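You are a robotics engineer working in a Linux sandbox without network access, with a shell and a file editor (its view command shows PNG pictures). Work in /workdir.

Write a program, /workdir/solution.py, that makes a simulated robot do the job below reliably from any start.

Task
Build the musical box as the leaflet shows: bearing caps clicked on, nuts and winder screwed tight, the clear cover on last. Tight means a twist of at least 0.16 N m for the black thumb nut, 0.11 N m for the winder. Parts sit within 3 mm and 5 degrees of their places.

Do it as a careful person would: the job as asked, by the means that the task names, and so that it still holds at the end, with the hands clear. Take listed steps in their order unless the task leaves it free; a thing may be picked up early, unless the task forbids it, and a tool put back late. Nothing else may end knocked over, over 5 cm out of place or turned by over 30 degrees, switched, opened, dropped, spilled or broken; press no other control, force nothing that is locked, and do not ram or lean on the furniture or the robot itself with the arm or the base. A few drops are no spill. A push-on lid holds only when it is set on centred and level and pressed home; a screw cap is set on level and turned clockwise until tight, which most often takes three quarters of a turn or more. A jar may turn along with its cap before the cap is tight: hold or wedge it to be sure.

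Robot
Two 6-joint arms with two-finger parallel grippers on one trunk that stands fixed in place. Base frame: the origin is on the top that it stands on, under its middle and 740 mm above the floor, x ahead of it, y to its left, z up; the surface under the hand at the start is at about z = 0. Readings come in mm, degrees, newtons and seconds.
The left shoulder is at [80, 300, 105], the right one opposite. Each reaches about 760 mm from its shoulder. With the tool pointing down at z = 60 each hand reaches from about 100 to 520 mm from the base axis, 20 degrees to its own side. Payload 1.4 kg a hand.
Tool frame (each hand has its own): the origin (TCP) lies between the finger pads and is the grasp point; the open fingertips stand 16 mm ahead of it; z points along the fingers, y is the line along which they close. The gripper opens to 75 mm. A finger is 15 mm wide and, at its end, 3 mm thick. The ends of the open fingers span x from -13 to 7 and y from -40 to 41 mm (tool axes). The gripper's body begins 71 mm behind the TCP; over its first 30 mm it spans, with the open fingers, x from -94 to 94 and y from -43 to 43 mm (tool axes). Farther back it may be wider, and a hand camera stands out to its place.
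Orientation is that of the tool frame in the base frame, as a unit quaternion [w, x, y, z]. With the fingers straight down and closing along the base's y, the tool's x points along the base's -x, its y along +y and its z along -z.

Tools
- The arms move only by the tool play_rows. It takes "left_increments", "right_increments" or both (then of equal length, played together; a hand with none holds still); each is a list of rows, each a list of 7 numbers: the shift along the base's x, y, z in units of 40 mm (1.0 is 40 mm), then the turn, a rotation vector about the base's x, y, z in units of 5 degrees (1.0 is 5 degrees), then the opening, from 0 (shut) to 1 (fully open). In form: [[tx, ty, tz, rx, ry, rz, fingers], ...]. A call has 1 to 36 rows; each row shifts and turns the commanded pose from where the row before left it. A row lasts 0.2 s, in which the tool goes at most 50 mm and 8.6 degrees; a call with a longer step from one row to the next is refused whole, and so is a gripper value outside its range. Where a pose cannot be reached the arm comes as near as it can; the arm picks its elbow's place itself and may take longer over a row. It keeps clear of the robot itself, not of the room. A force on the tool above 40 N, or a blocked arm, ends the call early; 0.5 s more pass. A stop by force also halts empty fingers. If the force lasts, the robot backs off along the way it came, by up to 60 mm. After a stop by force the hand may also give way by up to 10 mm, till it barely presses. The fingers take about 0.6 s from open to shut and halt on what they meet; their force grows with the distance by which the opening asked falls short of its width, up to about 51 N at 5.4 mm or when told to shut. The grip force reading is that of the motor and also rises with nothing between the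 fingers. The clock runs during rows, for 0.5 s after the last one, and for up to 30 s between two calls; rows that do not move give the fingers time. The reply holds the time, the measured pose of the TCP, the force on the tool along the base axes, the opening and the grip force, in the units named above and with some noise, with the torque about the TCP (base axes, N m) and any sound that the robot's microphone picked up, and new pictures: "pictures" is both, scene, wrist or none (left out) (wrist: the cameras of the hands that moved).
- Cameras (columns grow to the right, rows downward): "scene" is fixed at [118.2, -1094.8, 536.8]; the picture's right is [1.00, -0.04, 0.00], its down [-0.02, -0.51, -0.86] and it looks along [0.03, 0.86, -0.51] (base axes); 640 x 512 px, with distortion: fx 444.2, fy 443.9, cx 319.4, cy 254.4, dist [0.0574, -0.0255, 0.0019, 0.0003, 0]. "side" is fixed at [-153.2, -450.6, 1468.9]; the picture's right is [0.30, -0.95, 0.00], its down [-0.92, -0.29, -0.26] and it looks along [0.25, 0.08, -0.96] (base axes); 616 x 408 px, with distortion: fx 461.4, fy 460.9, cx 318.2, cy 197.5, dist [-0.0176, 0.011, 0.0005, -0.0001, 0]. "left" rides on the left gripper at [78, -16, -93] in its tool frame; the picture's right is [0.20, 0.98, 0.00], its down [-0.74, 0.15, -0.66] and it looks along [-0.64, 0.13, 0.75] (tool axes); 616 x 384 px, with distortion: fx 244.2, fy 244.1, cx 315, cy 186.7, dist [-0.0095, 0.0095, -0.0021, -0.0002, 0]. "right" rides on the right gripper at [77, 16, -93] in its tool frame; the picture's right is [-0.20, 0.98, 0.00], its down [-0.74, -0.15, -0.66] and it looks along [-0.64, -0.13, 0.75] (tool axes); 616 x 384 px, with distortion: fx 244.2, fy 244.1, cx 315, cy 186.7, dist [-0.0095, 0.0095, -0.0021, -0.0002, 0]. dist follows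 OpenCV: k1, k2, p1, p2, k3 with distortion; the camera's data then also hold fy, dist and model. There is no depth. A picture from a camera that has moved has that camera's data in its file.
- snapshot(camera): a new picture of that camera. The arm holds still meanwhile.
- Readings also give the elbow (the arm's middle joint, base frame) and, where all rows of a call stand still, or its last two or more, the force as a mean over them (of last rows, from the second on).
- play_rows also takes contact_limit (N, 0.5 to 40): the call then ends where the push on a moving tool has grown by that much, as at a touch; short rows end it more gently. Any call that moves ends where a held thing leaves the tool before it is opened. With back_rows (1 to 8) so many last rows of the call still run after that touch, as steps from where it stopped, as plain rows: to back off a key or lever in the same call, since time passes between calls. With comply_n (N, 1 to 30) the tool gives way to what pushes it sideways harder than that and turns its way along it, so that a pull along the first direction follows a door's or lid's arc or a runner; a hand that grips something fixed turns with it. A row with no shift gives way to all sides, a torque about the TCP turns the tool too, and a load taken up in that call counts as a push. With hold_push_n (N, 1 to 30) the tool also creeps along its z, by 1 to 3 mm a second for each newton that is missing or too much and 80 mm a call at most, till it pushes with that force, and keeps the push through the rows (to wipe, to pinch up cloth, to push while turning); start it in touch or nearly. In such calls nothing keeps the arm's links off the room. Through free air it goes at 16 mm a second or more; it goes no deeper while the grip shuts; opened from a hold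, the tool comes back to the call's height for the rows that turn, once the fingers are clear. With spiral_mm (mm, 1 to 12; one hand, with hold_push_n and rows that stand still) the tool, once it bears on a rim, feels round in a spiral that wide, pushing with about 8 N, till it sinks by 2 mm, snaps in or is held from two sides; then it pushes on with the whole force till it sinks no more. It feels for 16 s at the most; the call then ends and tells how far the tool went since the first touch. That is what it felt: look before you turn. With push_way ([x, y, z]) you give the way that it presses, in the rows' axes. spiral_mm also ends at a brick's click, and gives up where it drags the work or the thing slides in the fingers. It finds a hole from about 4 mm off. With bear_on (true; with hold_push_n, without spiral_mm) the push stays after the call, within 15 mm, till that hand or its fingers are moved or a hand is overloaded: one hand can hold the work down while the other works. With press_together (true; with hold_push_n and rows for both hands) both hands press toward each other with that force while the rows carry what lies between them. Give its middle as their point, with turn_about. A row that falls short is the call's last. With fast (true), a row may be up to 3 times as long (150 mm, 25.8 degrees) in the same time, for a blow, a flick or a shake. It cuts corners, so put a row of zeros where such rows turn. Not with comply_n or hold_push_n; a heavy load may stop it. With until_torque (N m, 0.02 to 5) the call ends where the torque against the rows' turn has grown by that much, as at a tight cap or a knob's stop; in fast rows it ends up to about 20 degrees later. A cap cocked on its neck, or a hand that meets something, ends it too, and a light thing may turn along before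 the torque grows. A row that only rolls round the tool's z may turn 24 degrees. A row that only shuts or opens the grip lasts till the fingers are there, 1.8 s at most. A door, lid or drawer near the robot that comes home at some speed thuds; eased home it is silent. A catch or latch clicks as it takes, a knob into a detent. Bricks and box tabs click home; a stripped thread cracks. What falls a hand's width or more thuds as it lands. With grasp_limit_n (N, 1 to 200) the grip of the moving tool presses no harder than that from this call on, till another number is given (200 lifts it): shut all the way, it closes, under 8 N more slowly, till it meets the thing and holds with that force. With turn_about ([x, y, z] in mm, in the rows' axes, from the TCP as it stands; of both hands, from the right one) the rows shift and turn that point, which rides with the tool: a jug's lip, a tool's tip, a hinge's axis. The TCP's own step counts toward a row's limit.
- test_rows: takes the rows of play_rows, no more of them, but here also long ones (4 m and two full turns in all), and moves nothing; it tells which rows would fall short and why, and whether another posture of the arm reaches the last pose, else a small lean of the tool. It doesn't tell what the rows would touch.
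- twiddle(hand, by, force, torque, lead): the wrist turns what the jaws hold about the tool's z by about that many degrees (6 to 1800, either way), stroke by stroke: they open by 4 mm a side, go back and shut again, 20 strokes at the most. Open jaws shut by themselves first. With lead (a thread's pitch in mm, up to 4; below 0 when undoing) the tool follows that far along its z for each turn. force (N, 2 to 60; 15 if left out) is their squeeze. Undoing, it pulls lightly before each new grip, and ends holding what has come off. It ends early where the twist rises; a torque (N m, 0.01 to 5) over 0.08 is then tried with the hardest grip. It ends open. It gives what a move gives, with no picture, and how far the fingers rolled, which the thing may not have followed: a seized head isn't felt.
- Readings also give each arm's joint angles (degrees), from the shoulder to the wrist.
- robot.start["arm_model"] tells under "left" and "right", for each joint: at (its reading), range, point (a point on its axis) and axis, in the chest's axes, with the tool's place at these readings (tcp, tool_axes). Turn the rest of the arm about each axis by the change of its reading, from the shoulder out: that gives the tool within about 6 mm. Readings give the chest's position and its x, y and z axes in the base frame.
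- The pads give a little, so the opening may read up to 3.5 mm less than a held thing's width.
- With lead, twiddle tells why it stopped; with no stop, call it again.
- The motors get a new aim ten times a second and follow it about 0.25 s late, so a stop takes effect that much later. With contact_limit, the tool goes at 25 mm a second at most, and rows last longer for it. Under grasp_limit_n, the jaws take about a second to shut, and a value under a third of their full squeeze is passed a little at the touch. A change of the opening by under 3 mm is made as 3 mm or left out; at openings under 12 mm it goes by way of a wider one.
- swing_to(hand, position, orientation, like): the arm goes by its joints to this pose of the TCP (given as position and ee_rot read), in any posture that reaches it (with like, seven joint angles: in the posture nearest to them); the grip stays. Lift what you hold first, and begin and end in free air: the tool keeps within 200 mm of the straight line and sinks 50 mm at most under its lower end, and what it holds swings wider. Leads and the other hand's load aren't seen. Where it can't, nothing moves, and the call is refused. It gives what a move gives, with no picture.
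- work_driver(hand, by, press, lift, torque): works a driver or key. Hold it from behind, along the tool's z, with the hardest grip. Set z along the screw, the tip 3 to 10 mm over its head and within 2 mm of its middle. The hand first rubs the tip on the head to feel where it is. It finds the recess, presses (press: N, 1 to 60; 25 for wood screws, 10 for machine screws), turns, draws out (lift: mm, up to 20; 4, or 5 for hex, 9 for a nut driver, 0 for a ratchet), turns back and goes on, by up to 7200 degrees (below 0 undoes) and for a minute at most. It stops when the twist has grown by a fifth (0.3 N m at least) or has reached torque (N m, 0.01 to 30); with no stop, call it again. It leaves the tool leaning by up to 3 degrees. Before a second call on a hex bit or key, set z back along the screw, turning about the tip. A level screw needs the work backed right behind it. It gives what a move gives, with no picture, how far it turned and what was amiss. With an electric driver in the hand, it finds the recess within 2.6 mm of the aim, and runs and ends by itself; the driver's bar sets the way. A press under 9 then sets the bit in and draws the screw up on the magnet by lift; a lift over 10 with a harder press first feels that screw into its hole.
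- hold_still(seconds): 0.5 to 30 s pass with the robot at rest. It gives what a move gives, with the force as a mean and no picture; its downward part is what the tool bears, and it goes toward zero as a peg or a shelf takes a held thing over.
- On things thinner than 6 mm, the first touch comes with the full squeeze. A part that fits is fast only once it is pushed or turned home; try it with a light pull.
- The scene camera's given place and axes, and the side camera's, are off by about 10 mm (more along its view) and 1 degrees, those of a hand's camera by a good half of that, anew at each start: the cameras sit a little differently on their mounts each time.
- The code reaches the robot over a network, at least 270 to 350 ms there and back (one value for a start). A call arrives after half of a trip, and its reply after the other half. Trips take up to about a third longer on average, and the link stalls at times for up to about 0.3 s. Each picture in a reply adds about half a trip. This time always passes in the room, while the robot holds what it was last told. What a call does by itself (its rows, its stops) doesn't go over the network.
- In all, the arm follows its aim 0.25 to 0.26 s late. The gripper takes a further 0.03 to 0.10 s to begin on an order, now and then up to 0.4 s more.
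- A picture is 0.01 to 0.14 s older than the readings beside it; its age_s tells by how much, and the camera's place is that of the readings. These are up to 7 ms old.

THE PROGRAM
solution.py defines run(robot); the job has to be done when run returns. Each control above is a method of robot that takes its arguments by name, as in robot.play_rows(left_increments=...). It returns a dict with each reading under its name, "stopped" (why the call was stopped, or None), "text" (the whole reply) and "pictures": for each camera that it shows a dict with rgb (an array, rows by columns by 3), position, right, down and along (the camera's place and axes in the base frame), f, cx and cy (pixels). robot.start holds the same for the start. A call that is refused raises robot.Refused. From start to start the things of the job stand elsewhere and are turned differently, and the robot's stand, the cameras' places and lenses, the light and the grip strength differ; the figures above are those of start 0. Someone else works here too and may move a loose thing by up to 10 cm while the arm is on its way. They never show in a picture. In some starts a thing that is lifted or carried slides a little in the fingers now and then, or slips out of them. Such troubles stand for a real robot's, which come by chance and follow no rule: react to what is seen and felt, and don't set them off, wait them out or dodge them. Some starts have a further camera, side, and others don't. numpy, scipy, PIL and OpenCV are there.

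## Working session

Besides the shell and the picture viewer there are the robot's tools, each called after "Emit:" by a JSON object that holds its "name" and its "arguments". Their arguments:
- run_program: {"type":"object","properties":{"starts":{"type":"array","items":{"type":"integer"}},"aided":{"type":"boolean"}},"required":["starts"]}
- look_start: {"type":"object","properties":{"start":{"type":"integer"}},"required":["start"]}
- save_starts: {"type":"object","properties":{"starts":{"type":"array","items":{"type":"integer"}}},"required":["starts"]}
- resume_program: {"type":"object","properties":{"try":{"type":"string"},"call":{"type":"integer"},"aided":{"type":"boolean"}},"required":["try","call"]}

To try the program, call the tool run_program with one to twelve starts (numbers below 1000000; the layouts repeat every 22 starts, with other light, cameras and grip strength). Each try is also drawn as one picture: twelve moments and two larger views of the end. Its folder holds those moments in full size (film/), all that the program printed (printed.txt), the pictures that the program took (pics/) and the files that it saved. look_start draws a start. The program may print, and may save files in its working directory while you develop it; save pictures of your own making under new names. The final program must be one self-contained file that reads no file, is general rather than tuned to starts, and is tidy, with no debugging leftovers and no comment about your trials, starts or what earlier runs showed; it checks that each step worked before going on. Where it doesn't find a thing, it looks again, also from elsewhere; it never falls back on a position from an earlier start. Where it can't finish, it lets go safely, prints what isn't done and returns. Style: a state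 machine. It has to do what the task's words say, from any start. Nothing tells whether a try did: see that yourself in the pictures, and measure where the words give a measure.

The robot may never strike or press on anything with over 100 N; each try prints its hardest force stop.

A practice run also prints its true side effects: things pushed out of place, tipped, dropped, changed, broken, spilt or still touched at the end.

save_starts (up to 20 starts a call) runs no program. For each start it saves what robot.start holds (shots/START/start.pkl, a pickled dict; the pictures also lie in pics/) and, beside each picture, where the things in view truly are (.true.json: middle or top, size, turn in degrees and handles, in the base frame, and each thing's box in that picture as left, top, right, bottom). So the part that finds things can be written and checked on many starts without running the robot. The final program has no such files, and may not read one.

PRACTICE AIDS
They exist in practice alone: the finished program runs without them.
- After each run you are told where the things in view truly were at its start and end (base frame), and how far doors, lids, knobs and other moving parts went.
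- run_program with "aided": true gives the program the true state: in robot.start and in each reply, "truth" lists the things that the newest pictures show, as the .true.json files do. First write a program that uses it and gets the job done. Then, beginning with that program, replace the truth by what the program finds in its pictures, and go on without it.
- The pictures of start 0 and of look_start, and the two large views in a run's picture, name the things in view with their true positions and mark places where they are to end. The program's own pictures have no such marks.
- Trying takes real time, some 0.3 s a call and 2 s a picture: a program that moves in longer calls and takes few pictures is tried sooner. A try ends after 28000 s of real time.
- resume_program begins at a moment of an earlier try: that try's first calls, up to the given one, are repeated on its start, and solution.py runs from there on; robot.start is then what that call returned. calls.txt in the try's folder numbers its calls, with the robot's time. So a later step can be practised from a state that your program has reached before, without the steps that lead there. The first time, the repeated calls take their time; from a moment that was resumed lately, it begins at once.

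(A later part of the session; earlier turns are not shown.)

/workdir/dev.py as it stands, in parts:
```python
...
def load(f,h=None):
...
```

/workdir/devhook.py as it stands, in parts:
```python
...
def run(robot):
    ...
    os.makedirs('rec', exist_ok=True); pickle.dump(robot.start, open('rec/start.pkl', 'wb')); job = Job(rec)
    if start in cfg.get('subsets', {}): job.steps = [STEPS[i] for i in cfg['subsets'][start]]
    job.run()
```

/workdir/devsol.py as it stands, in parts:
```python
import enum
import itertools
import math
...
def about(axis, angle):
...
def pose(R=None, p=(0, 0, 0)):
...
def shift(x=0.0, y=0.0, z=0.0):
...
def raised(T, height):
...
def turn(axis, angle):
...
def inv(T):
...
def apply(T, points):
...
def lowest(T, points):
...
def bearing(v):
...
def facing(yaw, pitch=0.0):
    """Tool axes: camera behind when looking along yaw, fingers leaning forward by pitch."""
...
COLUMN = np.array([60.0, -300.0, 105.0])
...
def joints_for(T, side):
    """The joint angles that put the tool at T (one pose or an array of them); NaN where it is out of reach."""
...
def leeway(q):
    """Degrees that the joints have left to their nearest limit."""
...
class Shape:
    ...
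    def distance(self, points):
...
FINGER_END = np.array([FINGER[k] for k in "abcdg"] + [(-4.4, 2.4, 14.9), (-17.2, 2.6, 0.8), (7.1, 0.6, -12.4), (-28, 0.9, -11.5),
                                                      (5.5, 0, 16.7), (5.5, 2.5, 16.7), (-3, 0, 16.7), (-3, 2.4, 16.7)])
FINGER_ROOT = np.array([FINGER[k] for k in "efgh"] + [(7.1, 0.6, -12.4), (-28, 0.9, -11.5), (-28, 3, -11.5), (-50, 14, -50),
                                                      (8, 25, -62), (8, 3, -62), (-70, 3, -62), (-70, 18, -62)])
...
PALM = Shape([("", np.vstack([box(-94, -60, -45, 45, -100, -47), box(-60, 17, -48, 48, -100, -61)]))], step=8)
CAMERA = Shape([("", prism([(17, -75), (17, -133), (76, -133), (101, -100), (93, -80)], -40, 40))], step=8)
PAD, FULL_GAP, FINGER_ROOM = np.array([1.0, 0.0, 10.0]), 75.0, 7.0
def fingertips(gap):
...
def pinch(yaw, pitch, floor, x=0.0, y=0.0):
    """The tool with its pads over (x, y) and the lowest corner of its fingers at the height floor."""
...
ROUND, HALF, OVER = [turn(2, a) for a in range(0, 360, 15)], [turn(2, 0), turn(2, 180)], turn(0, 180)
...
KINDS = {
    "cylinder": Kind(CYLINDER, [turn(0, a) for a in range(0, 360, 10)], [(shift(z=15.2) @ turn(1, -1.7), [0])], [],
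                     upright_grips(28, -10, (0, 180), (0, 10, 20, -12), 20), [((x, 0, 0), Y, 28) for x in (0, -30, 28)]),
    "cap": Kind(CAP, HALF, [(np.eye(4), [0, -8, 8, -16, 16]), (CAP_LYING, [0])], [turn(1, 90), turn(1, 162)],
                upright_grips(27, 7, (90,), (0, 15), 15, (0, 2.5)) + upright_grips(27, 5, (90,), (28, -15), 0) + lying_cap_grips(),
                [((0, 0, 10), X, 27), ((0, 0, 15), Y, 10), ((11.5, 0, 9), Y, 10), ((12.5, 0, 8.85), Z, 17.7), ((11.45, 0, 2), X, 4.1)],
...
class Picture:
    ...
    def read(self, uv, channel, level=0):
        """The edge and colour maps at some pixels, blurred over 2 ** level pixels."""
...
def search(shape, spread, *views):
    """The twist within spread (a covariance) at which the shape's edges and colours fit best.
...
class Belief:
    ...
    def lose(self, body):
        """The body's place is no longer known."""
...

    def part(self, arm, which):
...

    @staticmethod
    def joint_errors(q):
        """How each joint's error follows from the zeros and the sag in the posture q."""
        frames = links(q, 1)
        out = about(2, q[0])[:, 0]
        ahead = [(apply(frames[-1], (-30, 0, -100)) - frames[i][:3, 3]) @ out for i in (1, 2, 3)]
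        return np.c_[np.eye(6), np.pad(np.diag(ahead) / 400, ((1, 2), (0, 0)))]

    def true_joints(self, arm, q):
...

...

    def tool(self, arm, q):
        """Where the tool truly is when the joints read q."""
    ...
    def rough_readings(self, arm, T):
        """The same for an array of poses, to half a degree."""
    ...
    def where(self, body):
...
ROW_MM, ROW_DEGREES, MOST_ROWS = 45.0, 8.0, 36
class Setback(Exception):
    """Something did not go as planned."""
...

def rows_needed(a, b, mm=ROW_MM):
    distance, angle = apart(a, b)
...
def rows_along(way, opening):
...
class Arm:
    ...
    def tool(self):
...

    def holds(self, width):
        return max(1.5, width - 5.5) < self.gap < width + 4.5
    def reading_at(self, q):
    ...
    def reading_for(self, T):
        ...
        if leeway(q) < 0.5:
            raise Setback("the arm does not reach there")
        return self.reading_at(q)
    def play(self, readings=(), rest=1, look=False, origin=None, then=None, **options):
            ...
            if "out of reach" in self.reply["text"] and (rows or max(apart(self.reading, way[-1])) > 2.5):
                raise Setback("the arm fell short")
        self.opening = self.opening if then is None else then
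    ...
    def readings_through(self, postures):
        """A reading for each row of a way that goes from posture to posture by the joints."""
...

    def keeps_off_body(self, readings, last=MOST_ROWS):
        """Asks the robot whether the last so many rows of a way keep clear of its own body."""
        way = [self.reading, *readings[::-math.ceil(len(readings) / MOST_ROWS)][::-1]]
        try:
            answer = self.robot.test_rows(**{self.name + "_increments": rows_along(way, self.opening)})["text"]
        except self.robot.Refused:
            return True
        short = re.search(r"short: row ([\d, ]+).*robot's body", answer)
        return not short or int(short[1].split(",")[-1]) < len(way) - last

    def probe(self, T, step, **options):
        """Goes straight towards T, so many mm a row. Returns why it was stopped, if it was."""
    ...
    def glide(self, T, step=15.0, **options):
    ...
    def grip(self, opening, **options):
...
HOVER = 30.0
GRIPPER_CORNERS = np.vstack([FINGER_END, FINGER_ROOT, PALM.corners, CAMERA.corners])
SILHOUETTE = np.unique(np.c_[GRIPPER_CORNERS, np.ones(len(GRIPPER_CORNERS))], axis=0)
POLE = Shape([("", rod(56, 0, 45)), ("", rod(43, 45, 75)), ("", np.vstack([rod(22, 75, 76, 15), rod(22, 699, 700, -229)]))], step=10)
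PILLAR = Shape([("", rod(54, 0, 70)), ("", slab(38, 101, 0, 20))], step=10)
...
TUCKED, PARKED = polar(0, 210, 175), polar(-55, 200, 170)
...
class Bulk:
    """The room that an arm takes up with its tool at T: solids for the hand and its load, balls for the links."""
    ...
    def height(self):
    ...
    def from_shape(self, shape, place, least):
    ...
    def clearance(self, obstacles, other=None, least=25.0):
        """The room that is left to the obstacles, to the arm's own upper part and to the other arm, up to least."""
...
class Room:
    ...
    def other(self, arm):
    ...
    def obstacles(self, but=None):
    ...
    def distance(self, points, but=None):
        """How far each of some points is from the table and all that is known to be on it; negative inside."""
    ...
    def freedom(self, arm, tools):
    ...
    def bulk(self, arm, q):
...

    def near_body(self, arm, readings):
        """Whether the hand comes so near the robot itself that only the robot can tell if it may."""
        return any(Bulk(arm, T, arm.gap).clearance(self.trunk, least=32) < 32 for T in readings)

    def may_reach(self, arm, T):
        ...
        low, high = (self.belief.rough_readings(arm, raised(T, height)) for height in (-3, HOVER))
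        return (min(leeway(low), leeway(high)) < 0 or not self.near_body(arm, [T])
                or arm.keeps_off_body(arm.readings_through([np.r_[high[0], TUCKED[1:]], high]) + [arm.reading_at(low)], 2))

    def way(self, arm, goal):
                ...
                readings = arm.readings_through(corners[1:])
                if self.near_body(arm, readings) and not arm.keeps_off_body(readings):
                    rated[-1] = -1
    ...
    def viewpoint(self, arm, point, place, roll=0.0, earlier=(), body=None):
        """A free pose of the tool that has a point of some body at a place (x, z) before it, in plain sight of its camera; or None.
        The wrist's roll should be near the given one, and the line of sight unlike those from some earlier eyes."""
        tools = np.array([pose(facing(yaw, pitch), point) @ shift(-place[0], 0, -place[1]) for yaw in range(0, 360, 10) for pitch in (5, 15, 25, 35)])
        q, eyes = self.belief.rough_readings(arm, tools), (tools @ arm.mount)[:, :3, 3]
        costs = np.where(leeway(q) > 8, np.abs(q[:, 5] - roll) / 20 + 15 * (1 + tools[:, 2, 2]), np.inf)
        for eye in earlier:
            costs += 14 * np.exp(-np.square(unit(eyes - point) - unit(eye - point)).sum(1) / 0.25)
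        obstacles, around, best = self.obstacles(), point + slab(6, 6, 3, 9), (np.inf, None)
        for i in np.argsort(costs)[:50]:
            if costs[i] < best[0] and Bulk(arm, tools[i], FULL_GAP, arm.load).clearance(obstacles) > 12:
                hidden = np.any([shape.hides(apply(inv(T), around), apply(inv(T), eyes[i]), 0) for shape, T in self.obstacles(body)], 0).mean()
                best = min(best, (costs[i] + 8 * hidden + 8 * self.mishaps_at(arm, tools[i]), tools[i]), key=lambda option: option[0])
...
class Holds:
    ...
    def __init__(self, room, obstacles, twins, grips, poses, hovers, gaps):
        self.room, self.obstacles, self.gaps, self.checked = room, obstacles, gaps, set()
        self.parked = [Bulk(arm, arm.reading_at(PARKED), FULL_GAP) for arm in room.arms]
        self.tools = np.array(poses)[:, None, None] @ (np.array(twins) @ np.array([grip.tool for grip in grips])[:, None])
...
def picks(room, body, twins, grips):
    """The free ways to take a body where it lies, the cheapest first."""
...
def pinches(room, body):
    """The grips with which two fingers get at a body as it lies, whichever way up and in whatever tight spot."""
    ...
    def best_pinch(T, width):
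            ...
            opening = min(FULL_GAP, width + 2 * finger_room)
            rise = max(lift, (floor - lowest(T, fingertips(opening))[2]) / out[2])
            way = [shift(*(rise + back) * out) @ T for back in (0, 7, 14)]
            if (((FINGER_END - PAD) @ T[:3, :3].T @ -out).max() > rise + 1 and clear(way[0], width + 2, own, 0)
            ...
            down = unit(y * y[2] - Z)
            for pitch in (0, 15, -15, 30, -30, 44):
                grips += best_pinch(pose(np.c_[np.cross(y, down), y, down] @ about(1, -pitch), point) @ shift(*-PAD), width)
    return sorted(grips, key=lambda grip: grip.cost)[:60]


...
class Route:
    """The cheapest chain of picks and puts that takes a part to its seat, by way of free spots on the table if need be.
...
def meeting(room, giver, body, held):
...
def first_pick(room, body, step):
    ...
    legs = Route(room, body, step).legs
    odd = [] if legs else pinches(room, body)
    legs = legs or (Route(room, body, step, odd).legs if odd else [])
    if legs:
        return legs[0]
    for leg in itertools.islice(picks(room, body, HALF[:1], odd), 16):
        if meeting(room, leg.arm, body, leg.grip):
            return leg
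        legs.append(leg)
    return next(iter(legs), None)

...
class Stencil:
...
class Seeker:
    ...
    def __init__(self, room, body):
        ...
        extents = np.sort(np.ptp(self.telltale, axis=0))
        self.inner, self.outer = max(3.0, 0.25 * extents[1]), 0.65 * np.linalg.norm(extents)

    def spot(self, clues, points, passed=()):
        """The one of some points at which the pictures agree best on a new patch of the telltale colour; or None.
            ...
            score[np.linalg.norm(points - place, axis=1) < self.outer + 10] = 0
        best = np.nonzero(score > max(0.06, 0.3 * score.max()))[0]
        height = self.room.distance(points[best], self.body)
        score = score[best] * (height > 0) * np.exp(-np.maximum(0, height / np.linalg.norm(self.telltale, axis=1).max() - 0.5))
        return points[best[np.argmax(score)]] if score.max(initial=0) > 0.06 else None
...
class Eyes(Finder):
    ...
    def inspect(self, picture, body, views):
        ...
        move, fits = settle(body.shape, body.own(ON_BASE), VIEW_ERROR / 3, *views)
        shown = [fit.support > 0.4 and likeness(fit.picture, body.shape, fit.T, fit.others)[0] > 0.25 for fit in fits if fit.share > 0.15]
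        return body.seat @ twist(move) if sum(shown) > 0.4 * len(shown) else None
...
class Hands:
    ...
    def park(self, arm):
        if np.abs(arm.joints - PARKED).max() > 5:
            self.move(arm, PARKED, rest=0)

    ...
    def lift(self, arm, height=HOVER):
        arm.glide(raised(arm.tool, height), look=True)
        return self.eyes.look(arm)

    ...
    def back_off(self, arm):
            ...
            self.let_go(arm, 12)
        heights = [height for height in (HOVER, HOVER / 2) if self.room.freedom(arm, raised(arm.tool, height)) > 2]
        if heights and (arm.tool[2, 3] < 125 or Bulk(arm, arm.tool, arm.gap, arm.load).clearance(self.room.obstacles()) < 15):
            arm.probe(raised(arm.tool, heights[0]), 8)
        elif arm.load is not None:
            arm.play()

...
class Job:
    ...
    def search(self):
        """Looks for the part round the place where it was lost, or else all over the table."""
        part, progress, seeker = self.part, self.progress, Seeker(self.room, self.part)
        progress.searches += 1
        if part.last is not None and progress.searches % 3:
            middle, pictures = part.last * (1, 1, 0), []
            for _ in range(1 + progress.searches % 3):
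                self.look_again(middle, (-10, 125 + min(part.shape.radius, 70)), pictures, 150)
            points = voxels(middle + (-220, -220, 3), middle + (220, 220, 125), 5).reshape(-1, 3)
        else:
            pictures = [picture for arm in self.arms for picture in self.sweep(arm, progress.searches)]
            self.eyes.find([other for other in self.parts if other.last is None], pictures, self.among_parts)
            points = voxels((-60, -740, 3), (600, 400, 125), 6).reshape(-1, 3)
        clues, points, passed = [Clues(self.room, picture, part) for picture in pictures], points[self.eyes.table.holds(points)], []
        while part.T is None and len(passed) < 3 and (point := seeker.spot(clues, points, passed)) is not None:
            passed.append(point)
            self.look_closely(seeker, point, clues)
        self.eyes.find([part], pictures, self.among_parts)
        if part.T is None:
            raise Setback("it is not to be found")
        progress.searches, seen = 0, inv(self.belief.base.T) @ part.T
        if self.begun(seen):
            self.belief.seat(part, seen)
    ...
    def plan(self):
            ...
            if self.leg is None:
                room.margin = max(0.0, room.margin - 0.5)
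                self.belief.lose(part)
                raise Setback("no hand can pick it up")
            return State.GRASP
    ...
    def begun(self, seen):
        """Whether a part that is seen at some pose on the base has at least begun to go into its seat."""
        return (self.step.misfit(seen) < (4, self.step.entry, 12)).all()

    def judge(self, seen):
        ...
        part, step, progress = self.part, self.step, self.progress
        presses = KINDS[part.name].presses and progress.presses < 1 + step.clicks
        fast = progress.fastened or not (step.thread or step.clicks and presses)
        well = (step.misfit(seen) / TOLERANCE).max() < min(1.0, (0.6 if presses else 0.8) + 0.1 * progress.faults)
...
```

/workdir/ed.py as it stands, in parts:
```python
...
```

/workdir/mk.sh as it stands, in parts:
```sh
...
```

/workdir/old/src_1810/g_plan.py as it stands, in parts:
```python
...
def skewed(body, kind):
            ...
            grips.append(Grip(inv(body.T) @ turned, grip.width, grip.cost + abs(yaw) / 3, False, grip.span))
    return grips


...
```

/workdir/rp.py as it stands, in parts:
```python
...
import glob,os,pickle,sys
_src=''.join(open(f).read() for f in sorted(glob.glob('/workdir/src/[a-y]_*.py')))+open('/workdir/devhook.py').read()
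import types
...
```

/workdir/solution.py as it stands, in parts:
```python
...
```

```bash
cd /workdir && python - <<'EOF'
s=open('devhook.py').read()
s=s.replace("    if start in cfg.get('subsets', {}):","    if cfg.get('script'): return exec(open('/workdir/' + cfg['script']).read(), {**globals(), 'job': job, 'robot': robot})\n    if start in cfg.get('subsets', {}):")
open('devhook.py','w').write(s)
EOF
cat > x1.py <<'EOF'
rnd=np.random.default_rng(0);out=[];R=job.room
job.hands.park(job.arms[1]);job.hands.park(job.arms[0])
def ask(arm,T):
    low,high=(joints_for(raised(T,h),arm.side) for h in(0,30))
    rs=arm.readings_through([np.r_[high[0],TUCKED[1:]],high])+[arm.reading_at(low)]
    way=[arm.reading,*rs[::-math.ceil(len(rs)/36)][::-1]]
    t=robot.test_rows(**{arm.name+'_increments':rows_along(way,50)})['text'];out.append((arm.name,T,len(way)-1,t))
n=0
while n<260:
    arm=job.arms[0];r=rnd.uniform(70,125);az=rnd.uniform(-100,100)
    p=COLUMN[:2]+r*about(2,az)[:2,0];T=shift(*p)@pinch(rnd.uniform(0,360),rnd.uniform(-40,15),7)
    if n%2: T=T@shift(*PAD)@turn(0,rnd.uniform(-25,25))@shift(*-PAD)
    if min(leeway(joints_for(raised(T,h),1)) for h in(0,30))<3: continue
    k=Bulk(arm,T,50)
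    if not -30<k.clearance(R.trunk)<12: continue
    ask(arm,T);n+=1
n=0
while n<160:
    arm=job.arms[1];T=shift(rnd.uniform(60,170),rnd.uniform(-270,-120))@pinch(rnd.uniform(0,360),rnd.uniform(0,44),7)
    if min(leeway(joints_for(raised(T,h),-1)) for h in(0,30))<3: continue
    k=Bulk(arm,T,50)
    if not -15<k.clearance(R.trunk,R.bulk(job.arms[0],job.arms[0].joints))<24: continue
    ask(arm,T);n+=1
pickle.dump(out,open('out.pkl','wb'))
EOF
./mk.sh devhook.py; echo '{"script":"x1.py"}' > dev.json
```

```text
(no output)
```

Emit:
{"name": "run_program", "arguments": {"starts": [23]}}

```text
start 23: the program ran to its end; ended at 156 s after 422 calls; force stops 0; side effects: none; picture: runs/019_start23/film.png
truly, at the start (base frame, mm): pinned cylinder middle [106.0, -73.0, 20.0], turned -73.0 degrees; steel comb middle [293.0, -117.0, 17.0], turned -95.0 degrees; copper clamp bar middle [353.0, -122.0, 16.0], turned -95.0 degrees; spring barrel middle [132.0, -248.0, 11.0], turned -88.0 degrees; governor wheel middle [429.0, -227.0, 9.0], turned -57.0 degrees; air brake middle [452.0, -37.0, 12.0], turned 20.0 degrees; clear cover middle [448.0, 140.0, 50.0], turned -90.0 degrees; bearing cap middle [329.0, -250.0, 5.0], turned 62.0 degrees; bearing cap middle [308.0, -30.0, 5.0], turned -81.0 degrees; black thumb nut middle [307.0, -203.0, 7.0], turned -46.0 degrees; black thumb nut middle [25.0, -142.0, 7.0], turned 6.0 degrees; winder middle [226.0, -223.0, 6.0], turned -151.0 degrees; key block middle [412.0, 438.0, 29.0], turned -90.0 degrees; key block middle [255.0, 438.0, 29.0], turned -90.0 degrees; musical box base middle [275.0, 140.0, 37.0], turned -90.0 degrees; comb rest middle [313.0, -118.0, 7.0], turned -95.0 degrees
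truly, at the end (base frame, mm): pinned cylinder middle [106.0, -73.0, 20.0], turned -73.0 degrees; steel comb middle [293.0, -117.0, 17.0], turned -95.0 degrees; copper clamp bar middle [353.0, -122.0, 16.0], turned -95.0 degrees; spring barrel middle [132.0, -248.0, 11.0], turned -88.0 degrees; governor wheel middle [429.0, -227.0, 9.0], turned -57.0 degrees; air brake middle [452.0, -37.0, 12.0], turned 20.0 degrees; clear cover middle [448.0, 140.0, 50.0], turned -90.0 degrees; bearing cap middle [329.0, -250.0, 5.0], turned 62.0 degrees; bearing cap middle [308.0, -30.0, 5.0], turned -81.0 degrees; black thumb nut middle [307.0, -203.0, 7.0], turned -46.0 degrees; black thumb nut middle [25.0, -142.0, 7.0], turned 6.0 degrees; winder middle [226.0, -223.0, 6.0], turned -151.0 degrees; key block middle [255.0, 438.0, 29.0], turned -90.0 degrees; black piano key middle [190.0, 585.0, 15.0], turned -180.0 degrees; black piano key middle [232.0, 585.0, 15.0], turned -180.0 degrees; black piano key middle [274.0, 585.0, 15.0], turned -180.0 degrees
```

```bash
cd /workdir && cat > /tmp/t.py <<'EOF'
exec(open('/workdir/rp.py').read())
import collections
out=pickle.load(open('runs/019_start23/out.pkl','rb'))
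job=load_mark('runs/018_start23/marks/0301_plan.pkl');R=job.room;A={a.name:a for a in job.arms}
print(out[0][3][:300]);rows=[]
for h,T,n,t in out:
    m=re.search(r"short: row ([\d, ]+).*?: (the arm[^;]*|[^;]*); short by ([\d.]+) mm and ([\d.]+)",t)
    last=bool(m) and int(m[1].strip(', ').split(',')[-1])==n
    k=Bulk(A[h],T,50);o=R.other(A[h])
    rows.append((h,m[2] if last else 'way' if m else 'ok',k.clearance([]),k.from_shape(*R.trunk[0],40),k.from_shape(*R.trunk[1],40),k.clearance([],Bulk(o,o.reading_at(PARKED),75)),k.height(),float(m[3]) if last else 0))
for key,c in collections.Counter((r[0],r[1]) for r in rows).items():
    a=np.array([r[2:] for r in rows if (r[0],r[1])==key]);print(key,c)
    for i,nm in enumerate(('self','pole','pillar','other')): print('    ',nm,np.percentile(a[:,i],[0,10,50,90,100]).round())
r=[x for x in rows if x[0]=='right']
for lo in range(-30,15,5):
    s=[x for x in r if lo<=x[2]<lo+5 and x[4]>-5];print('self',lo,len(s),sum(x[1] in('ok','way') for x in s))
EOF
python /tmp/t.py
```

```text
every row is in reach
('right', 'ok') 32
     self [-25. -18.   2.  18.  25.]
     pole [33. 40. 40. 40. 40.]
     pillar [-4.  0. 15. 30. 40.]
     other [-25. -18.   2.  18.  25.]
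('right', "the arm would meet the robot's body") 201
     self [-30. -24.  -7.  14.  25.]
     pole [-28.  40.  40.  40.  40.]
     pillar [-30. -15.  -8.   9.  40.]
     other [-30. -24.  -7.  14.  25.]
('right', 'way') 27
     self [-30. -21.   2.  15.  25.]
     pole [19. 39. 40. 40. 40.]
     pillar [-23. -10.  -9.   1.  14.]
     other [-30. -21.   2.  15.  25.]
('left', 'the arm would meet the other arm') 10
     self [25. 25. 25. 25. 25.]
     pole [24. 29. 40. 40. 40.]
     pillar [-10. -10.   5.  13.  15.]
     other [-14. -14.  -2.  24.  25.]
('left', 'ok') 62
     self [25. 25. 25. 25. 25.]
     pole [-5. 10. 40. 40. 40.]
     pillar [ 4. 10. 20. 37. 40.]
     other [ 1.  9. 25. 25. 25.]
('left', "the arm would meet the robot's body") 80
     self [25. 25. 25. 25. 25.]
     pole [-13.   8.  35.  40.  40.]
     pillar [-10. -10.   8.  23.  40.]
     other [-15.  -6.  18.  25.  25.]
('left', 'way') 8
     self [25. 25. 25. 25. 25.]
     pole [32. 37. 40. 40. 40.]
     pillar [-10. -10.   1.  11.  12.]
     other [-10. -10.  -9.   5.  11.]
self -30 4 1
self -25 6 2
self -20 9 4
self -15 14 5
self -10 15 3
self -5 20 6
self 0 13 7
self 5 15 9
self 10 6 1
```

```bash
cd /workdir && cat >> /tmp/t.py <<'EOF'
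print()
L=[]
for (h,T,n,t),r in zip(out,rows):
    p=apply(T,PAD);d=p[:2]-COLUMN[:2];az=bearing(d);tilt=about(2,-az)@T[:3,2];xx=about(2,-az)@T[:3,0]
    if r[1] in('ok','way') and (h=='right' and r[2]>-8 and np.hypot(*d)<108 or h=='left' and np.hypot(*d)<105):
        L.append((h,round(np.hypot(*d)),round(az),'cam dir %d'%bearing(xx),'z',tilt.round(2),'slant %.2f'%T[2,1],'self %d pole %d pil %d oth %d h %d'%r[2:7],r[1]))
for l in sorted(L,key=lambda l:l[:2]): print(*l)
EOF
python /tmp/t.py | sed -n '/^$/,$p'; cat > /tmp/t2.py <<'EOF'
import os;os.environ['MODS']='abc'
exec(open('/workdir/hz.py').read())
for s in range(22):
    print(s,[(k,T[:2,3].round().tolist(),round(np.hypot(*(T[:2,3]-(60,-300)))),round(np.hypot(*T[:2,3]))) for k,T in true_parts(s) if np.hypot(*(T[:2,3]-(60,-300)))<135 or np.hypot(*T[:2,3])<135])
EOF
python /tmp/t2.py
```

```text
left 98 79 cam dir -47 z [-0.2   0.23 -0.95] slant 0.00 self 25 pole 40 pil -9 oth -9 h 7 way
left 99 48 cam dir -15 z [-0.62  0.17 -0.77] slant 0.00 self 25 pole 40 pil 6 oth 5 h 7 ok
right 73 65 cam dir 105 z [-0.44  0.42 -0.8 ] slant -0.26 self 2 pole 40 pil -8 oth 2 h -3 way
right 77 -25 cam dir -68 z [-0.16 -0.69 -0.71] slant 0.30 self 4 pole 40 pil -5 oth 4 h -19 way
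right 78 -19 cam dir 166 z [-0.59  0.14 -0.79] slant 0.00 self -1 pole 40 pil 11 oth -1 h 1 ok
right 85 -26 cam dir 151 z [-0.69 -0.   -0.72] slant -0.26 self 2 pole 40 pil 13 oth 2 h -16 ok
right 86 -17 cam dir 131 z [-0.35 -0.19 -0.92] slant -0.39 self 3 pole 40 pil 7 oth 3 h -3 ok
right 88 -36 cam dir -133 z [-0.26  0.21 -0.94] slant 0.34 self 0 pole 40 pil 11 oth 0 h -1 way
right 89 16 cam dir 96 z [-0.06  0.53 -0.84] slant 0.00 self -4 pole 40 pil 0 oth -4 h 7 way
right 90 -47 cam dir -150 z [-0.54 -0.31 -0.78] slant 0.00 self 2 pole 40 pil 7 oth 2 h 0 ok
right 91 35 cam dir 149 z [-0.58  0.03 -0.81] slant -0.22 self -2 pole 40 pil 20 oth -2 h 0 ok
right 93 8 cam dir -147 z [-0.46  0.21 -0.86] slant 0.40 self 5 pole 40 pil 22 oth 5 h -3 ok
right 94 -40 cam dir -148 z [-0.46  0.13 -0.88] slant 0.33 self 0 pole 40 pil 16 oth 0 h -1 ok
right 94 -43 cam dir 152 z [-0.39  0.32 -0.86] slant 0.09 self -6 pole 40 pil 1 oth -6 h 4 way
right 98 63 cam dir -164 z [-0.55 -0.19 -0.81] slant -0.04 self 11 pole 39 pil -9 oth 11 h 3 way
right 99 63 cam dir 116 z [-0.16  0.32 -0.94] slant 0.00 self 4 pole 40 pil 0 oth 4 h 7 way
right 99 -55 cam dir 154 z [-0.46  0.22 -0.86] slant 0.00 self 1 pole 40 pil -8 oth 1 h 7 way
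right 101 -9 cam dir -173 z [-0.49 -0.18 -0.85] slant -0.10 self 9 pole 40 pil 37 oth 9 h 4 ok
right 102 -71 cam dir -103 z [-0.07 -0.27 -0.96] slant 0.00 self 2 pole 40 pil -9 oth 2 h 7 way
right 102 -33 cam dir 155 z [-0.32 -0.17 -0.93] slant -0.28 self -6 pole 40 pil 19 oth -6 h 0 ok
right 105 -46 cam dir -119 z [-0.31 -0.55 -0.78] slant 0.00 self 7 pole 40 pil 17 oth 7 h 0 ok
right 105 32 cam dir -175 z [-0.43  0.31 -0.85] slant 0.31 self 5 pole 40 pil 27 oth 5 h -1 ok
0 []
1 [('cylinder', [106.0, -73.0], 232, 129), ('barrel', [132.0, -248.0], 89, 281)]
2 [('wheel', [151.0, -307.0], 91, 342)]
3 [('cylinder', [113.0, 28.0], 332, 116)]
4 [('nut', [62.0, -61.0], 239, 87)]
5 [('winder', [139.0, -406.0], 132, 429)]
6 [('cylinder', [121.0, 40.0], 345, 127)]
7 [('cap', [165.0, -238.0], 122, 289)]
8 []
9 [('wheel', [7.0, -177.0], 134, 177), ('nut', [91.0, -6.0], 296, 91)]
10 []
11 []
12 [('barrel', [108.0, -46.0], 258, 117), ('winder', [171.0, -302.0], 111, 348)]
13 [('wheel', [95.0, 62.0], 364, 113), ('nut', [137.0, -233.0], 102, 270)]
14 [('nut', [148.0, -215.0], 122, 261)]
15 [('cylinder', [31.0, -103.0], 199, 108), ('cap', [81.0, -172.0], 130, 190)]
16 [('cylinder', [118.0, -32.0], 274, 122)]
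17 [('wheel', [182.0, -277.0], 124, 331)]
18 [('cylinder', [104.0, 11.0], 314, 105)]
19 [('wheel', [131.0, -382.0], 108, 404), ('nut', [165.0, -234.0], 124, 286)]
20 [('cylinder', [62.0, -107.0], 193, 124)]
21 [('cylinder', [22.0, -117.0], 187, 119), ('cap', [189.0, -324.0], 131, 375)]
```

```bash
cd /workdir && cat > /tmp/t3.py <<'EOF'
import pickle,re,collections
out=pickle.load(open('runs/019_start23/out.pkl','rb'))
k=0
for h,T,n,t in out:
    m=re.search(r"short: row ([\d, ]+)",t)
    if m and int(m[1].strip(', ').split(',')[-1])!=n:
        k+=1
        if k%7==1: print(n,t[:330])
EOF
python /tmp/t3.py; grep -n "barrel" runs/016_start1/printed.txt | head -5; grep -A2 "== PLAN wheel" runs/017_start24/log.txt | cut -c1-200 | head
```

```text
35 right hand would fall short: row 20, 21, 23, 24, 25, 26, 27 (row 20: the arm would meet the robot's body; short by 19.0 mm and 5.0 degrees; no clear posture reaches the last pose from here)
13 right hand would fall short: row 12 (row 12: the arm would meet the robot's body; short by 27.0 mm and 5.0 degrees; no clear posture reaches the last pose from here)
13 right hand would fall short: row 12 (row 12: the arm would meet the robot's body; short by 21.0 mm and 4.0 degrees; no clear posture reaches the last pose from here; it does with the tool turned by [0.0, 15.0, 0.0] degrees about the base axes)
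12 right hand would fall short: row 11 (row 11: the arm would meet the robot's body; short by 24.0 mm and 4.0 degrees; no clear posture reaches the last pose from here; it does with the tool turned by [-1.0, 15.0, 2.0] degrees about the base axes)
29 left hand would fall short: row 26, 27, 28 (row 26: the arm would meet the other arm; short by 8.0 mm and 2.0 degrees; no clear posture reaches the last pose from here)
== PLAN wheel  [call 429, setbacks 0, cpu 140, rss 249]
   leg right * [ 92. -80.   0.] part at [ 149.21 -305.44   -0.02] cpu 5.5
== GRASP wheel  [call 438, setbacks 0, cpu 145, rss 249]
--
== PLAN wheel  [call 445, setbacks 1, cpu 146, rss 249]
#448 test 11 right hand would fall short: row 11 (row 11: the arm would meet the robot's body; short by 6.0 mm and 0.0 degrees; no clear posture reaches the last pose from here; it does with the tool 
#451 test 11 right hand would fall short: row 11 (row 11: the arm would meet the robot's body; short by 7.0 mm and 0.0 degrees; no clear posture reaches the last pose from here; it does with the tool 
--
== PLAN wheel  [call 462, setbacks 1, cpu 154, rss 249]
   leg right * [ 92. -80.   0.] part at [ 147.8  -304.18   28.44] cpu 0.4
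```

```bash
cd /workdir && python - <<'EOF'
import pickle,re,collections
out=pickle.load(open('runs/019_start23/out.pkl','rb'))
print(collections.Counter((('short' in t),('last pose' in t),'no clear' in t) for h,T,n,t in out))
EOF
cat > /tmp/e6.py <<'EOF'
from ed import sub
sub('f','''    def keeps_off_body(self, readings, last=MOST_ROWS):
        """Asks the robot whether the last so many rows of a way keep clear of its own body."""
        way = [self.reading, *readings[::-math.ceil(len(readings) / MOST_ROWS)][::-1]]
        try:
            answer = self.robot.test_rows(**{self.name + "_increments": rows_along(way, self.opening)})["text"]
        except self.robot.Refused:
            return True
        short = re.search(r"short: row ([\\d, ]+).*robot's body", answer)
        return not short or int(short[1].split(",")[-1]) < len(way) - last
''','''    def rehearse(self, readings):
        """What the robot says of a way, which it tries in thought."""
        way = [self.reading, *readings[::-math.ceil(len(readings) / MOST_ROWS)][::-1]]
        try:
            return self.robot.test_rows(**{self.name + "_increments": rows_along(way, self.opening)})["text"]
        except self.robot.Refused:
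            return ""
''')
sub('g','''        return (min(leeway(low), leeway(high)) < 0 or not self.near_body(arm, [T])
                or arm.keeps_off_body(arm.readings_through([np.r_[high[0], TUCKED[1:]], high]) + [arm.reading_at(low)], 2))
''','''        if min(leeway(low), leeway(high)) < 0 or not self.near_body(arm, [T]):
            return True
        answer = arm.rehearse(arm.readings_through([np.r_[high[0], TUCKED[1:]], high]) + [arm.reading_at(low)])
        return "last pose" not in answer or "other arm" in answer and not self.other(arm).at(PARKED)
''')
sub('g','''if self.near_body(arm, readings) and not arm.keeps_off_body(readings):''','''if self.near_body(arm, readings) and "would meet" in arm.rehearse(readings):''')
sub('f','''    def holds(self, width):''','''    def at(self, posture):
        return np.abs(self.joints - posture).max() < 5

    def holds(self, width):''')
sub('j','''        if np.abs(arm.joints - PARKED).max() > 5:
''','''        if not arm.at(PARKED):
''')
sub('g','''        tools = np.array([pose(facing(yaw, pitch), point) @ shift(-place[0], 0, -place[1]) for yaw in range(0, 360, 10) for pitch in (5, 15, 25, 35)])
        q, eyes = self.belief.rough_readings(arm, tools), (tools @ arm.mount)[:, :3, 3]
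        costs = np.where(leeway(q) > 8, np.abs(q[:, 5] - roll) / 20 + 15 * (1 + tools[:, 2, 2]), np.inf)
''','''        (x, z), aims = place, np.array([pose(facing(yaw, pitch), point) for yaw in range(0, 360, 10) for pitch in (5, 15, 25, 35)])
        places = [(x, 0, z), (x, 0, 0.7 * z), (x, 0, 1.4 * z), (x - 0.4 * z, 0.55 * z + 40, 0.8 * z), (x - 0.4 * z, -0.55 * z - 40, 0.8 * z)]
        tools = np.vstack([aims @ shift(*np.negative(place)) for place in places])
        q, eyes = self.belief.rough_readings(arm, tools), (tools @ arm.mount)[:, :3, 3]
        costs = np.abs(q[:, 5] - roll) / 20 + 15 * (1 + tools[:, 2, 2]) + np.repeat((0, 4, 4, 7, 7), len(aims))
        costs[leeway(q) < 8] = np.inf
''')
sub('g','''        for i in np.argsort(costs)[:50]:
            if costs[i] < best[0] and Bulk(arm, tools[i], FULL_GAP, arm.load).clearance(obstacles) > 12:
''','''        for i in np.argsort(costs)[:300]:
            if (costs[i] < best[0] and not self.near_body(arm, [tools[i]])
                    and Bulk(arm, tools[i], FULL_GAP, arm.load).clearance(obstacles, self.parked(self.other(arm))) > 12):
''')
sub('g','''    def near_body(self, arm, readings):
        """Whether the hand comes so near the robot itself that only the robot can tell if it may."""
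        return any(Bulk(arm, T, arm.gap).clearance(self.trunk, least=32) < 32 for T in readings)
''','''    @staticmethod
    def parked(arm):
        return Bulk(arm, arm.reading_at(PARKED), FULL_GAP)

    def near_body(self, arm, readings):
        """Whether the hand comes so near the robot itself that only the robot can tell if it may."""
        return any(Bulk(arm, T, arm.gap).clearance(self.trunk, least=32) < 32 for T in readings)
''')
sub('g','''self.parked = [Bulk(arm, arm.reading_at(PARKED), FULL_GAP) for arm in room.arms]''','''self.parked = [room.parked(arm) for arm in room.arms]''')
# denser odd grips
sub('g','''            rise = max(lift, (floor - lowest(T, fingertips(opening))[2]) / out[2])
''','''            rise = max(lift, max(floor - lowest(T, fingertips(opening))[2], 2 - lowest(T, GRIPPER_CORNERS[-20:])[2]) / out[2])
'''.replace("GRIPPER_CORNERS[-20:]","HAND_CORNERS"))
sub('g','''GRIPPER_CORNERS = np.vstack([FINGER_END, FINGER_ROOT, PALM.corners, CAMERA.corners])
SILHOUETTE = np.unique(np.c_[GRIPPER_CORNERS, np.ones(len(GRIPPER_CORNERS))], axis=0)
''','''HAND_CORNERS = np.vstack([PALM.corners, CAMERA.corners])
SILHOUETTE = np.pad(np.vstack([FINGER_END, FINGER_ROOT, HAND_CORNERS]), ((0, 0), (0, 1)), constant_values=1)
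''')
sub('g','''            for pitch in (0, 15, -15, 30, -30, 44):''','''            for pitch in (0, 15, 30, 37, 44, -15, -25, -31, -37):''')
sub('g','''    return sorted(grips, key=lambda grip: grip.cost)[:60]
''','''    return grips
''')
sub('g','''    odd = [] if legs else pinches(room, body)
    legs = legs or (Route(room, body, step, odd).legs if odd else [])
    if legs:
        return legs[0]
    for leg in itertools.islice(picks(room, body, HALF[:1], odd), 16):
        if meeting(room, leg.arm, body, leg.grip):
            return leg
        legs.append(leg)
    return next(iter(legs), None)''','''    odd = [] if legs else list(itertools.islice(picks(room, body, HALF[:1], pinches(room, body)), 40))
    legs = legs or odd and Route(room, body, step, [leg.grip for leg in odd]).legs
    return next(itertools.chain(legs, (leg for leg in odd[:16] if meeting(room, leg.arm, body, leg.grip)), odd), None)''')
sub('j','''        heights = [height for height in (HOVER, HOVER / 2) if self.room.freedom(arm, raised(arm.tool, height)) > 2]
        if heights and (arm.tool[2, 3] < 125 or Bulk(arm, arm.tool, arm.gap, arm.load).clearance(self.room.obstacles()) < 15):
            arm.probe(raised(arm.tool, heights[0]), 8)
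''','''        heights = [height for height in (HOVER, HOVER / 2) if self.room.freedom(arm, raised(arm.tool, height)) > 2]
        if heights and (arm.tool[2, 3] < 125 or Bulk(arm, arm.tool, arm.gap, arm.load).clearance(self.room.obstacles()) < 15):
            with contextlib.suppress(Shortfall):
                arm.probe(raised(arm.tool, heights[0]), 8)
''')
sub('a','import enum\n','import contextlib\nimport enum\n')
sub('f','''def rows_needed(''','''class Shortfall(Setback):
    """An arm does not get as far as it should."""


def rows_needed(''')
sub('f','''            raise Setback("the arm does not reach there")''','''            raise Shortfall("the arm does not reach there")''')
sub('f','''raise Setback("the arm fell short")''','''raise Shortfall("the arm fell short")''')
sub('j','''raise Setback("the arm does not reach there")''','''raise Shortfall("the arm does not reach there")''')
sub('j','''        arm.glide(raised(arm.tool, height), look=True)
        return''','''        with contextlib.suppress(Shortfall):
            arm.glide(raised(arm.tool, height), look=True)
        return''')
sub('i','''fit.others)[0] > 0.25 for fit''','''fit.others)[0] > 0.15 for fit''')
sub('k','''< (4, self.step.entry, 12)).all()''','''< (4, self.step.entry, 20)).all()''')
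sub('k','''        presses = KINDS[part.name].presses and progress.presses < 1 + step.clicks
''','''        presses = KINDS[part.name].presses and progress.presses < 2
''')
sub('k','''                room.margin = max(0.0, room.margin - 0.5)
                self.belief.lose(part)
''','''                room.margin, self.progress.presses = max(0.0, room.margin - 0.5), 0
                self.belief.lose(part)
''')
# search
sub('k','''        if part.last is not None and progress.searches % 3:
            middle, pictures = part.last * (1, 1, 0), []
            for _ in range(1 + progress.searches % 3):
                self.look_again(middle, (-10, 125 + min(part.shape.radius, 70)), pictures, 150)
            points = voxels(middle + (-220, -220, 3), middle + (220, 220, 125), 5).reshape(-1, 3)
        else:
            pictures = [picture for arm in self.arms for picture in self.sweep(arm, progress.searches)]
            self.eyes.find([other for other in self.parts if other.last is None], pictures, self.among_parts)
            points = voxels((-60, -740, 3), (600, 400, 125), 6).reshape(-1, 3)
        clues, points, passed = [Clues(self.room, picture, part) for picture in pictures], points[self.eyes.table.holds(points)], []
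        while part.T is None and len(passed) < 3 and (point := seeker.spot(clues, points, passed)) is not None:
            passed.append(point)
            self.look_closely(seeker, point, clues)
        self.eyes.find([part], pictures, self.among_parts)
''','''        if part.last is not None and progress.searches % 3:
            pictures, points = [], seeker.places(part.last[:2] - 220, part.last[:2] + 220, 5)
            for _ in range(1 + progress.searches % 3):
                self.look_again(part.last * (1, 1, 0), (-10, 125 + min(part.shape.radius, 70)), pictures, 150)
        else:
            pictures = [picture for arm in self.arms for picture in self.sweep(arm, progress.searches)]
            points = seeker.places((-60, -740), (600, 400), 6)
            self.eyes.find(self.parts, pictures, self.among_parts)
            if part.T is not None and part.last is not None:
                self.belief.lose(part)
                progress.searches = 0
                return State.SEARCH
        clues, passed = [Clues(self.room, picture, part) for picture in pictures if part.T is None], []
        while part.T is None and len(passed) < 3 and (point := seeker.spot(clues, points, passed)) is not None:
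            passed.append(point)
            self.look_closely(seeker, point, clues)
        self.eyes.find([part], pictures, self.among_parts)
''')
sub('k','''        """Looks for the part round the place where it was lost, or else all over the table."""''','''        """Looks for the part round the place where it was lost, or else all over the table and then round where it shows."""''')
sub('h','''    def spot(self, clues, points, passed=()):''','''    def places(self, low, high, step):
        """Points over the table between two corners, but for those over the fixtures."""
        feet = voxels((*low, 5), (*high, 6), step).reshape(-1, 3)
        feet = feet[self.room.table.holds(feet)]
        for shape, T in self.room.fixtures:
            feet = feet[shape.distance(apply(inv(T), feet)) > 0]
        return (feet[:, None] + np.arange(-2, 120, step)[:, None] * Z).reshape(-1, 3)

    def spot(self, clues, points, passed=()):''')
sub('h','''np.exp(-np.maximum(0, height / np.linalg.norm(self.telltale, axis=1).max() - 0.5))''','''np.exp(-np.maximum(0, height - self.height) / 8)''')
sub('h','''        self.inner, self.outer = max(3.0, 0.25 * extents[1]), 0.65 * np.linalg.norm(extents)
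''','''        self.inner, self.outer = max(3.0, 0.25 * extents[1]), 0.65 * np.linalg.norm(extents)
        self.height = max(apply(lie, self.telltale)[:, 2].mean() for lie in self.kind.lies)
''')
sub('h','''        best = np.nonzero(score > max(0.06, 0.3 * score.max()))[0]''','''        best = np.nonzero(score > max(0.06, 0.2 * score.max(initial=0)))[0]''')
EOF
PYTHONPATH=/workdir python /tmp/e6.py && ./mk.sh devhook.py && cat > /tmp/t.py <<'EOF'
exec(open('/workdir/rp.py').read())
job=load_mark('runs/018_start23/marks/0301_plan.pkl');B=job.belief;R=job.room;b=job.part
class Fine:
    Refused=RuntimeError
    def test_rows(s,**k): return {'text':''}
for a in job.arms: a.robot=Fine()
t=time.time();g=pinches(R,b);print(len(g),time.time()-t)
for leg in itertools.islice(picks(R,b,HALF[:1],g),40):
    T=b.T@leg.grip.tool;k=Bulk(leg.arm,T,leg.grip.opening);d=apply(T,PAD)[:2]-COLUMN[:2];az=bearing(d)
    print(leg.arm.name,'cam %d'%bearing(about(2,-az)@T[:3,0]),(about(2,-az)@T[:3,2]).round(2),'w',leg.grip.width,'cost %.1f'%leg.grip.cost,'h %.0f self %.0f pil %.0f'%(k.height(),k.clearance([]),k.from_shape(*R.trunk[1],40)))
print(time.time()-t)
for place in ((-10,195),(-10,140),(25,50),(25,105)):
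    t=time.time();rows=[]
    for x in range(0,520,65):
        rows.append(''.join(str(sum((1+i)*(R.viewpoint(a,np.array([x,y,8.]),place,0,(),b) is not None) for i,a in enumerate(job.arms))) for y in range(-640,200,60)))
    print(place,'%.0f s'%(time.time()-t),' '.join(rows))
EOF
python /tmp/t.py
```

```text
Counter({(True, True, True): 313, (False, False, False): 94, (True, True, False): 13})
83 2.684957981109619
left cam 5 [-0.69 -0.07 -0.72] w 36 cost 2.2 h 5 self 25 pil 3
left cam 170 [-0.51  0.08 -0.86] w 36 cost 1.6 h 5 self 25 pil 7
left cam 20 [-0.65 -0.25 -0.72] w 36 cost 5.7 h 5 self 25 pil 2
left cam 5 [-0.69 -0.07 -0.72] w 41.4 cost 10.5 h 0 self 25 pil 3
3.008273124694824
(-10, 195) 9 s 11112222333333 11132222333333 11132222333333 11133333333333 11133333333333 11113333333333 11113333333333 11111333333333
(-10, 140) 18 s 11111333333333 11113323333333 11113333333333 11113333333333 11113333333333 11113333333333 11111333333333 11111333333333
(25, 50) 54 s 11111101330033 11111000333333 11111133333333 11111133333333 11111133333300 11111133333332 11111113333300 11111111333300
(25, 105) 22 s 11111133333333 11111123333333 11111333333333 11111333333333 11111333333333 11111333333333 11111133333333 11111113333333
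```

```bash
cd /workdir && cat > /tmp/t.py <<'EOF'
exec(open('/workdir/rp.py').read())
job=load_mark('runs/018_start23/marks/0301_plan.pkl');B=job.belief;R=job.room;b=job.part;arm=job.arms[0]
print(B.x[arm.slot][21:27],B.x[job.arms[1].slot][21:27],B.x[arm.slot][:6])
ob=[o for o in R.obstacles(b)][3:]
az=bearing(b.T[:2,3]-COLUMN[:2])
for off in (0,5):
  for pitch in (-31,-35,-39,-43):
   for floor in (7,12):
    row=[]
    for yaw in (-45,-30,-15,0,15,30):
        T=shift(*b.T[:3,3])@turn(2,az+yaw)@pinch(0,pitch,floor,off);q=B.rough_readings(arm,T);l=min(leeway(q),R.freedom(arm,raised(T,30))+2)
        k=Bulk(arm,T,50);k2=Bulk(arm,raised(T,30),50);row.append('%d:s%d/%d p%d o%d'%(yaw,k.clearance([]),k2.clearance([]),k.from_shape(*R.trunk[1],40),min(k.from_shape(*o,25) for o in ob)))
    print(off,pitch,floor,'l%d h%d'%(l,k.height()),' | '.join(row))
EOF
python /tmp/t.py
```

```text
[-2.63 -3.73 -0.79 -0.33 -0.86 -0.  ] [ 2.03  0.19 -1.68 -0.12 -0.93 -0.  ] [ 0.05  0.26  0.1   0.61 -0.37  0.98]
0 -31 7 l15 h7 -45:s-18/-17 p4 o3 | -30:s-14/-12 p8 o1 | -15:s-7/-6 p8 o2 | 0:s-5/-3 p3 o6 | 15:s-7/-6 p0 o11 | 30:s-14/-12 p-1 o8
0 -31 12 l14 h12 -45:s-18/-17 p4 o7 | -30:s-14/-12 p9 o5 | -15:s-7/-6 p8 o7 | 0:s-5/-4 p3 o9 | 15:s-7/-6 p0 o16 | 30:s-14/-12 p-1 o10
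0 -35 7 l14 h7 -45:s-18/-18 p4 o-2 | -30:s-9/-9 p8 o-4 | -15:s-2/-3 p8 o-3 | 0:s0/-1 p3 o1 | 15:s-2/-3 p0 o8 | 30:s-9/-9 p-1 o5
0 -35 12 l13 h12 -45:s-17/-17 p4 o2 | -30:s-8/-9 p9 o0 | -15:s-3/-3 p8 o0 | 0:s0/-1 p3 o4 | 15:s-3/-3 p0 o11 | 30:s-8/-9 p-1 o7
0 -39 7 l13 h0 -45:s-14/-16 p4 o-7 | -30:s-4/-6 p8 o-10 | -15:s2/0 p8 o-9 | 0:s4/1 p3 o-5 | 15:s2/0 p0 o3 | 30:s-4/-6 p-1 o2
0 -39 12 l11 h4 -45:s-13/-13 p4 o-3 | -30:s-3/-6 p8 o-6 | -15:s2/-1 p8 o-5 | 0:s4/1 p3 o-1 | 15:s2/-1 p0 o7 | 30:s-3/-6 p-1 o4
0 -43 7 l11 h-8 -45:s-8/-12 p4 o-13 | -30:s0/-3 p8 o-16 | -15:s6/2 p8 o-14 | 0:s8/4 p3 o-11 | 15:s6/2 p0 o1 | 30:s0/-3 p-1 o0
0 -43 12 l10 h-3 -45:s-8/-9 p4 o-9 | -30:s0/-1 p8 o-12 | -15:s6/3 p8 o-10 | 0:s8/5 p3 o-7 | 15:s6/3 p0 o3 | 30:s0/-1 p-1 o1
5 -31 7 l15 h7 -45:s-18/-17 p8 o6 | -30:s-10/-8 p13 o4 | -15:s-3/-2 p12 o5 | 0:s0/0 p7 o7 | 15:s-3/-2 p3 o15 | 30:s-10/-8 p0 o6
5 -31 12 l14 h12 -45:s-18/-17 p8 o10 | -30:s-10/-8 p14 o6 | -15:s-3/-2 p11 o9 | 0:s-1/0 p7 o11 | 15:s-3/-2 p3 o17 | 30:s-10/-8 p0 o7
5 -35 7 l14 h7 -45:s-16/-15 p8 o0 | -30:s-5/-5 p13 o-1 | -15:s1/0 p12 o0 | 0:s4/2 p7 o3 | 15:s1/0 p3 o10 | 30:s-5/-5 p0 o3
5 -35 12 l12 h12 -45:s-14/-15 p8 o4 | -30:s-5/-5 p14 o2 | -15:s1/0 p11 o3 | 0:s3/2 p7 o6 | 15:s1/0 p3 o14 | 30:s-5/-5 p0 o5
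5 -39 7 l12 h0 -45:s-11/-12 p8 o-4 | -30:s0/-2 p13 o-7 | -15:s6/3 p12 o-5 | 0:s8/5 p7 o-2 | 15:s6/3 p3 o6 | 30:s0/-2 p0 o0
5 -39 12 l11 h4 -45:s-9/-10 p8 o0 | -30:s0/-3 p13 o-3 | -15:s5/2 p11 o-2 | 0:s7/4 p7 o1 | 15:s5/2 p3 o8 | 30:s0/-3 p0 o2
5 -43 7 l11 h-8 -45:s-4/-9 p8 o-9 | -30:s4/0 p13 o-12 | -15:s10/5 p11 o-11 | 0:s12/7 p7 o-7 | 15:s10/5 p3 o2 | 30:s4/0 p0 o-1
5 -43 12 l10 h-3 -45:s-5/-6 p8 o-6 | -30:s4/1 p13 o-9 | -15:s10/6 p11 o-7 | 0:s12/8 p7 o-4 | 15:s10/6 p3 o4 | 30:s4/1 p0 o0
```

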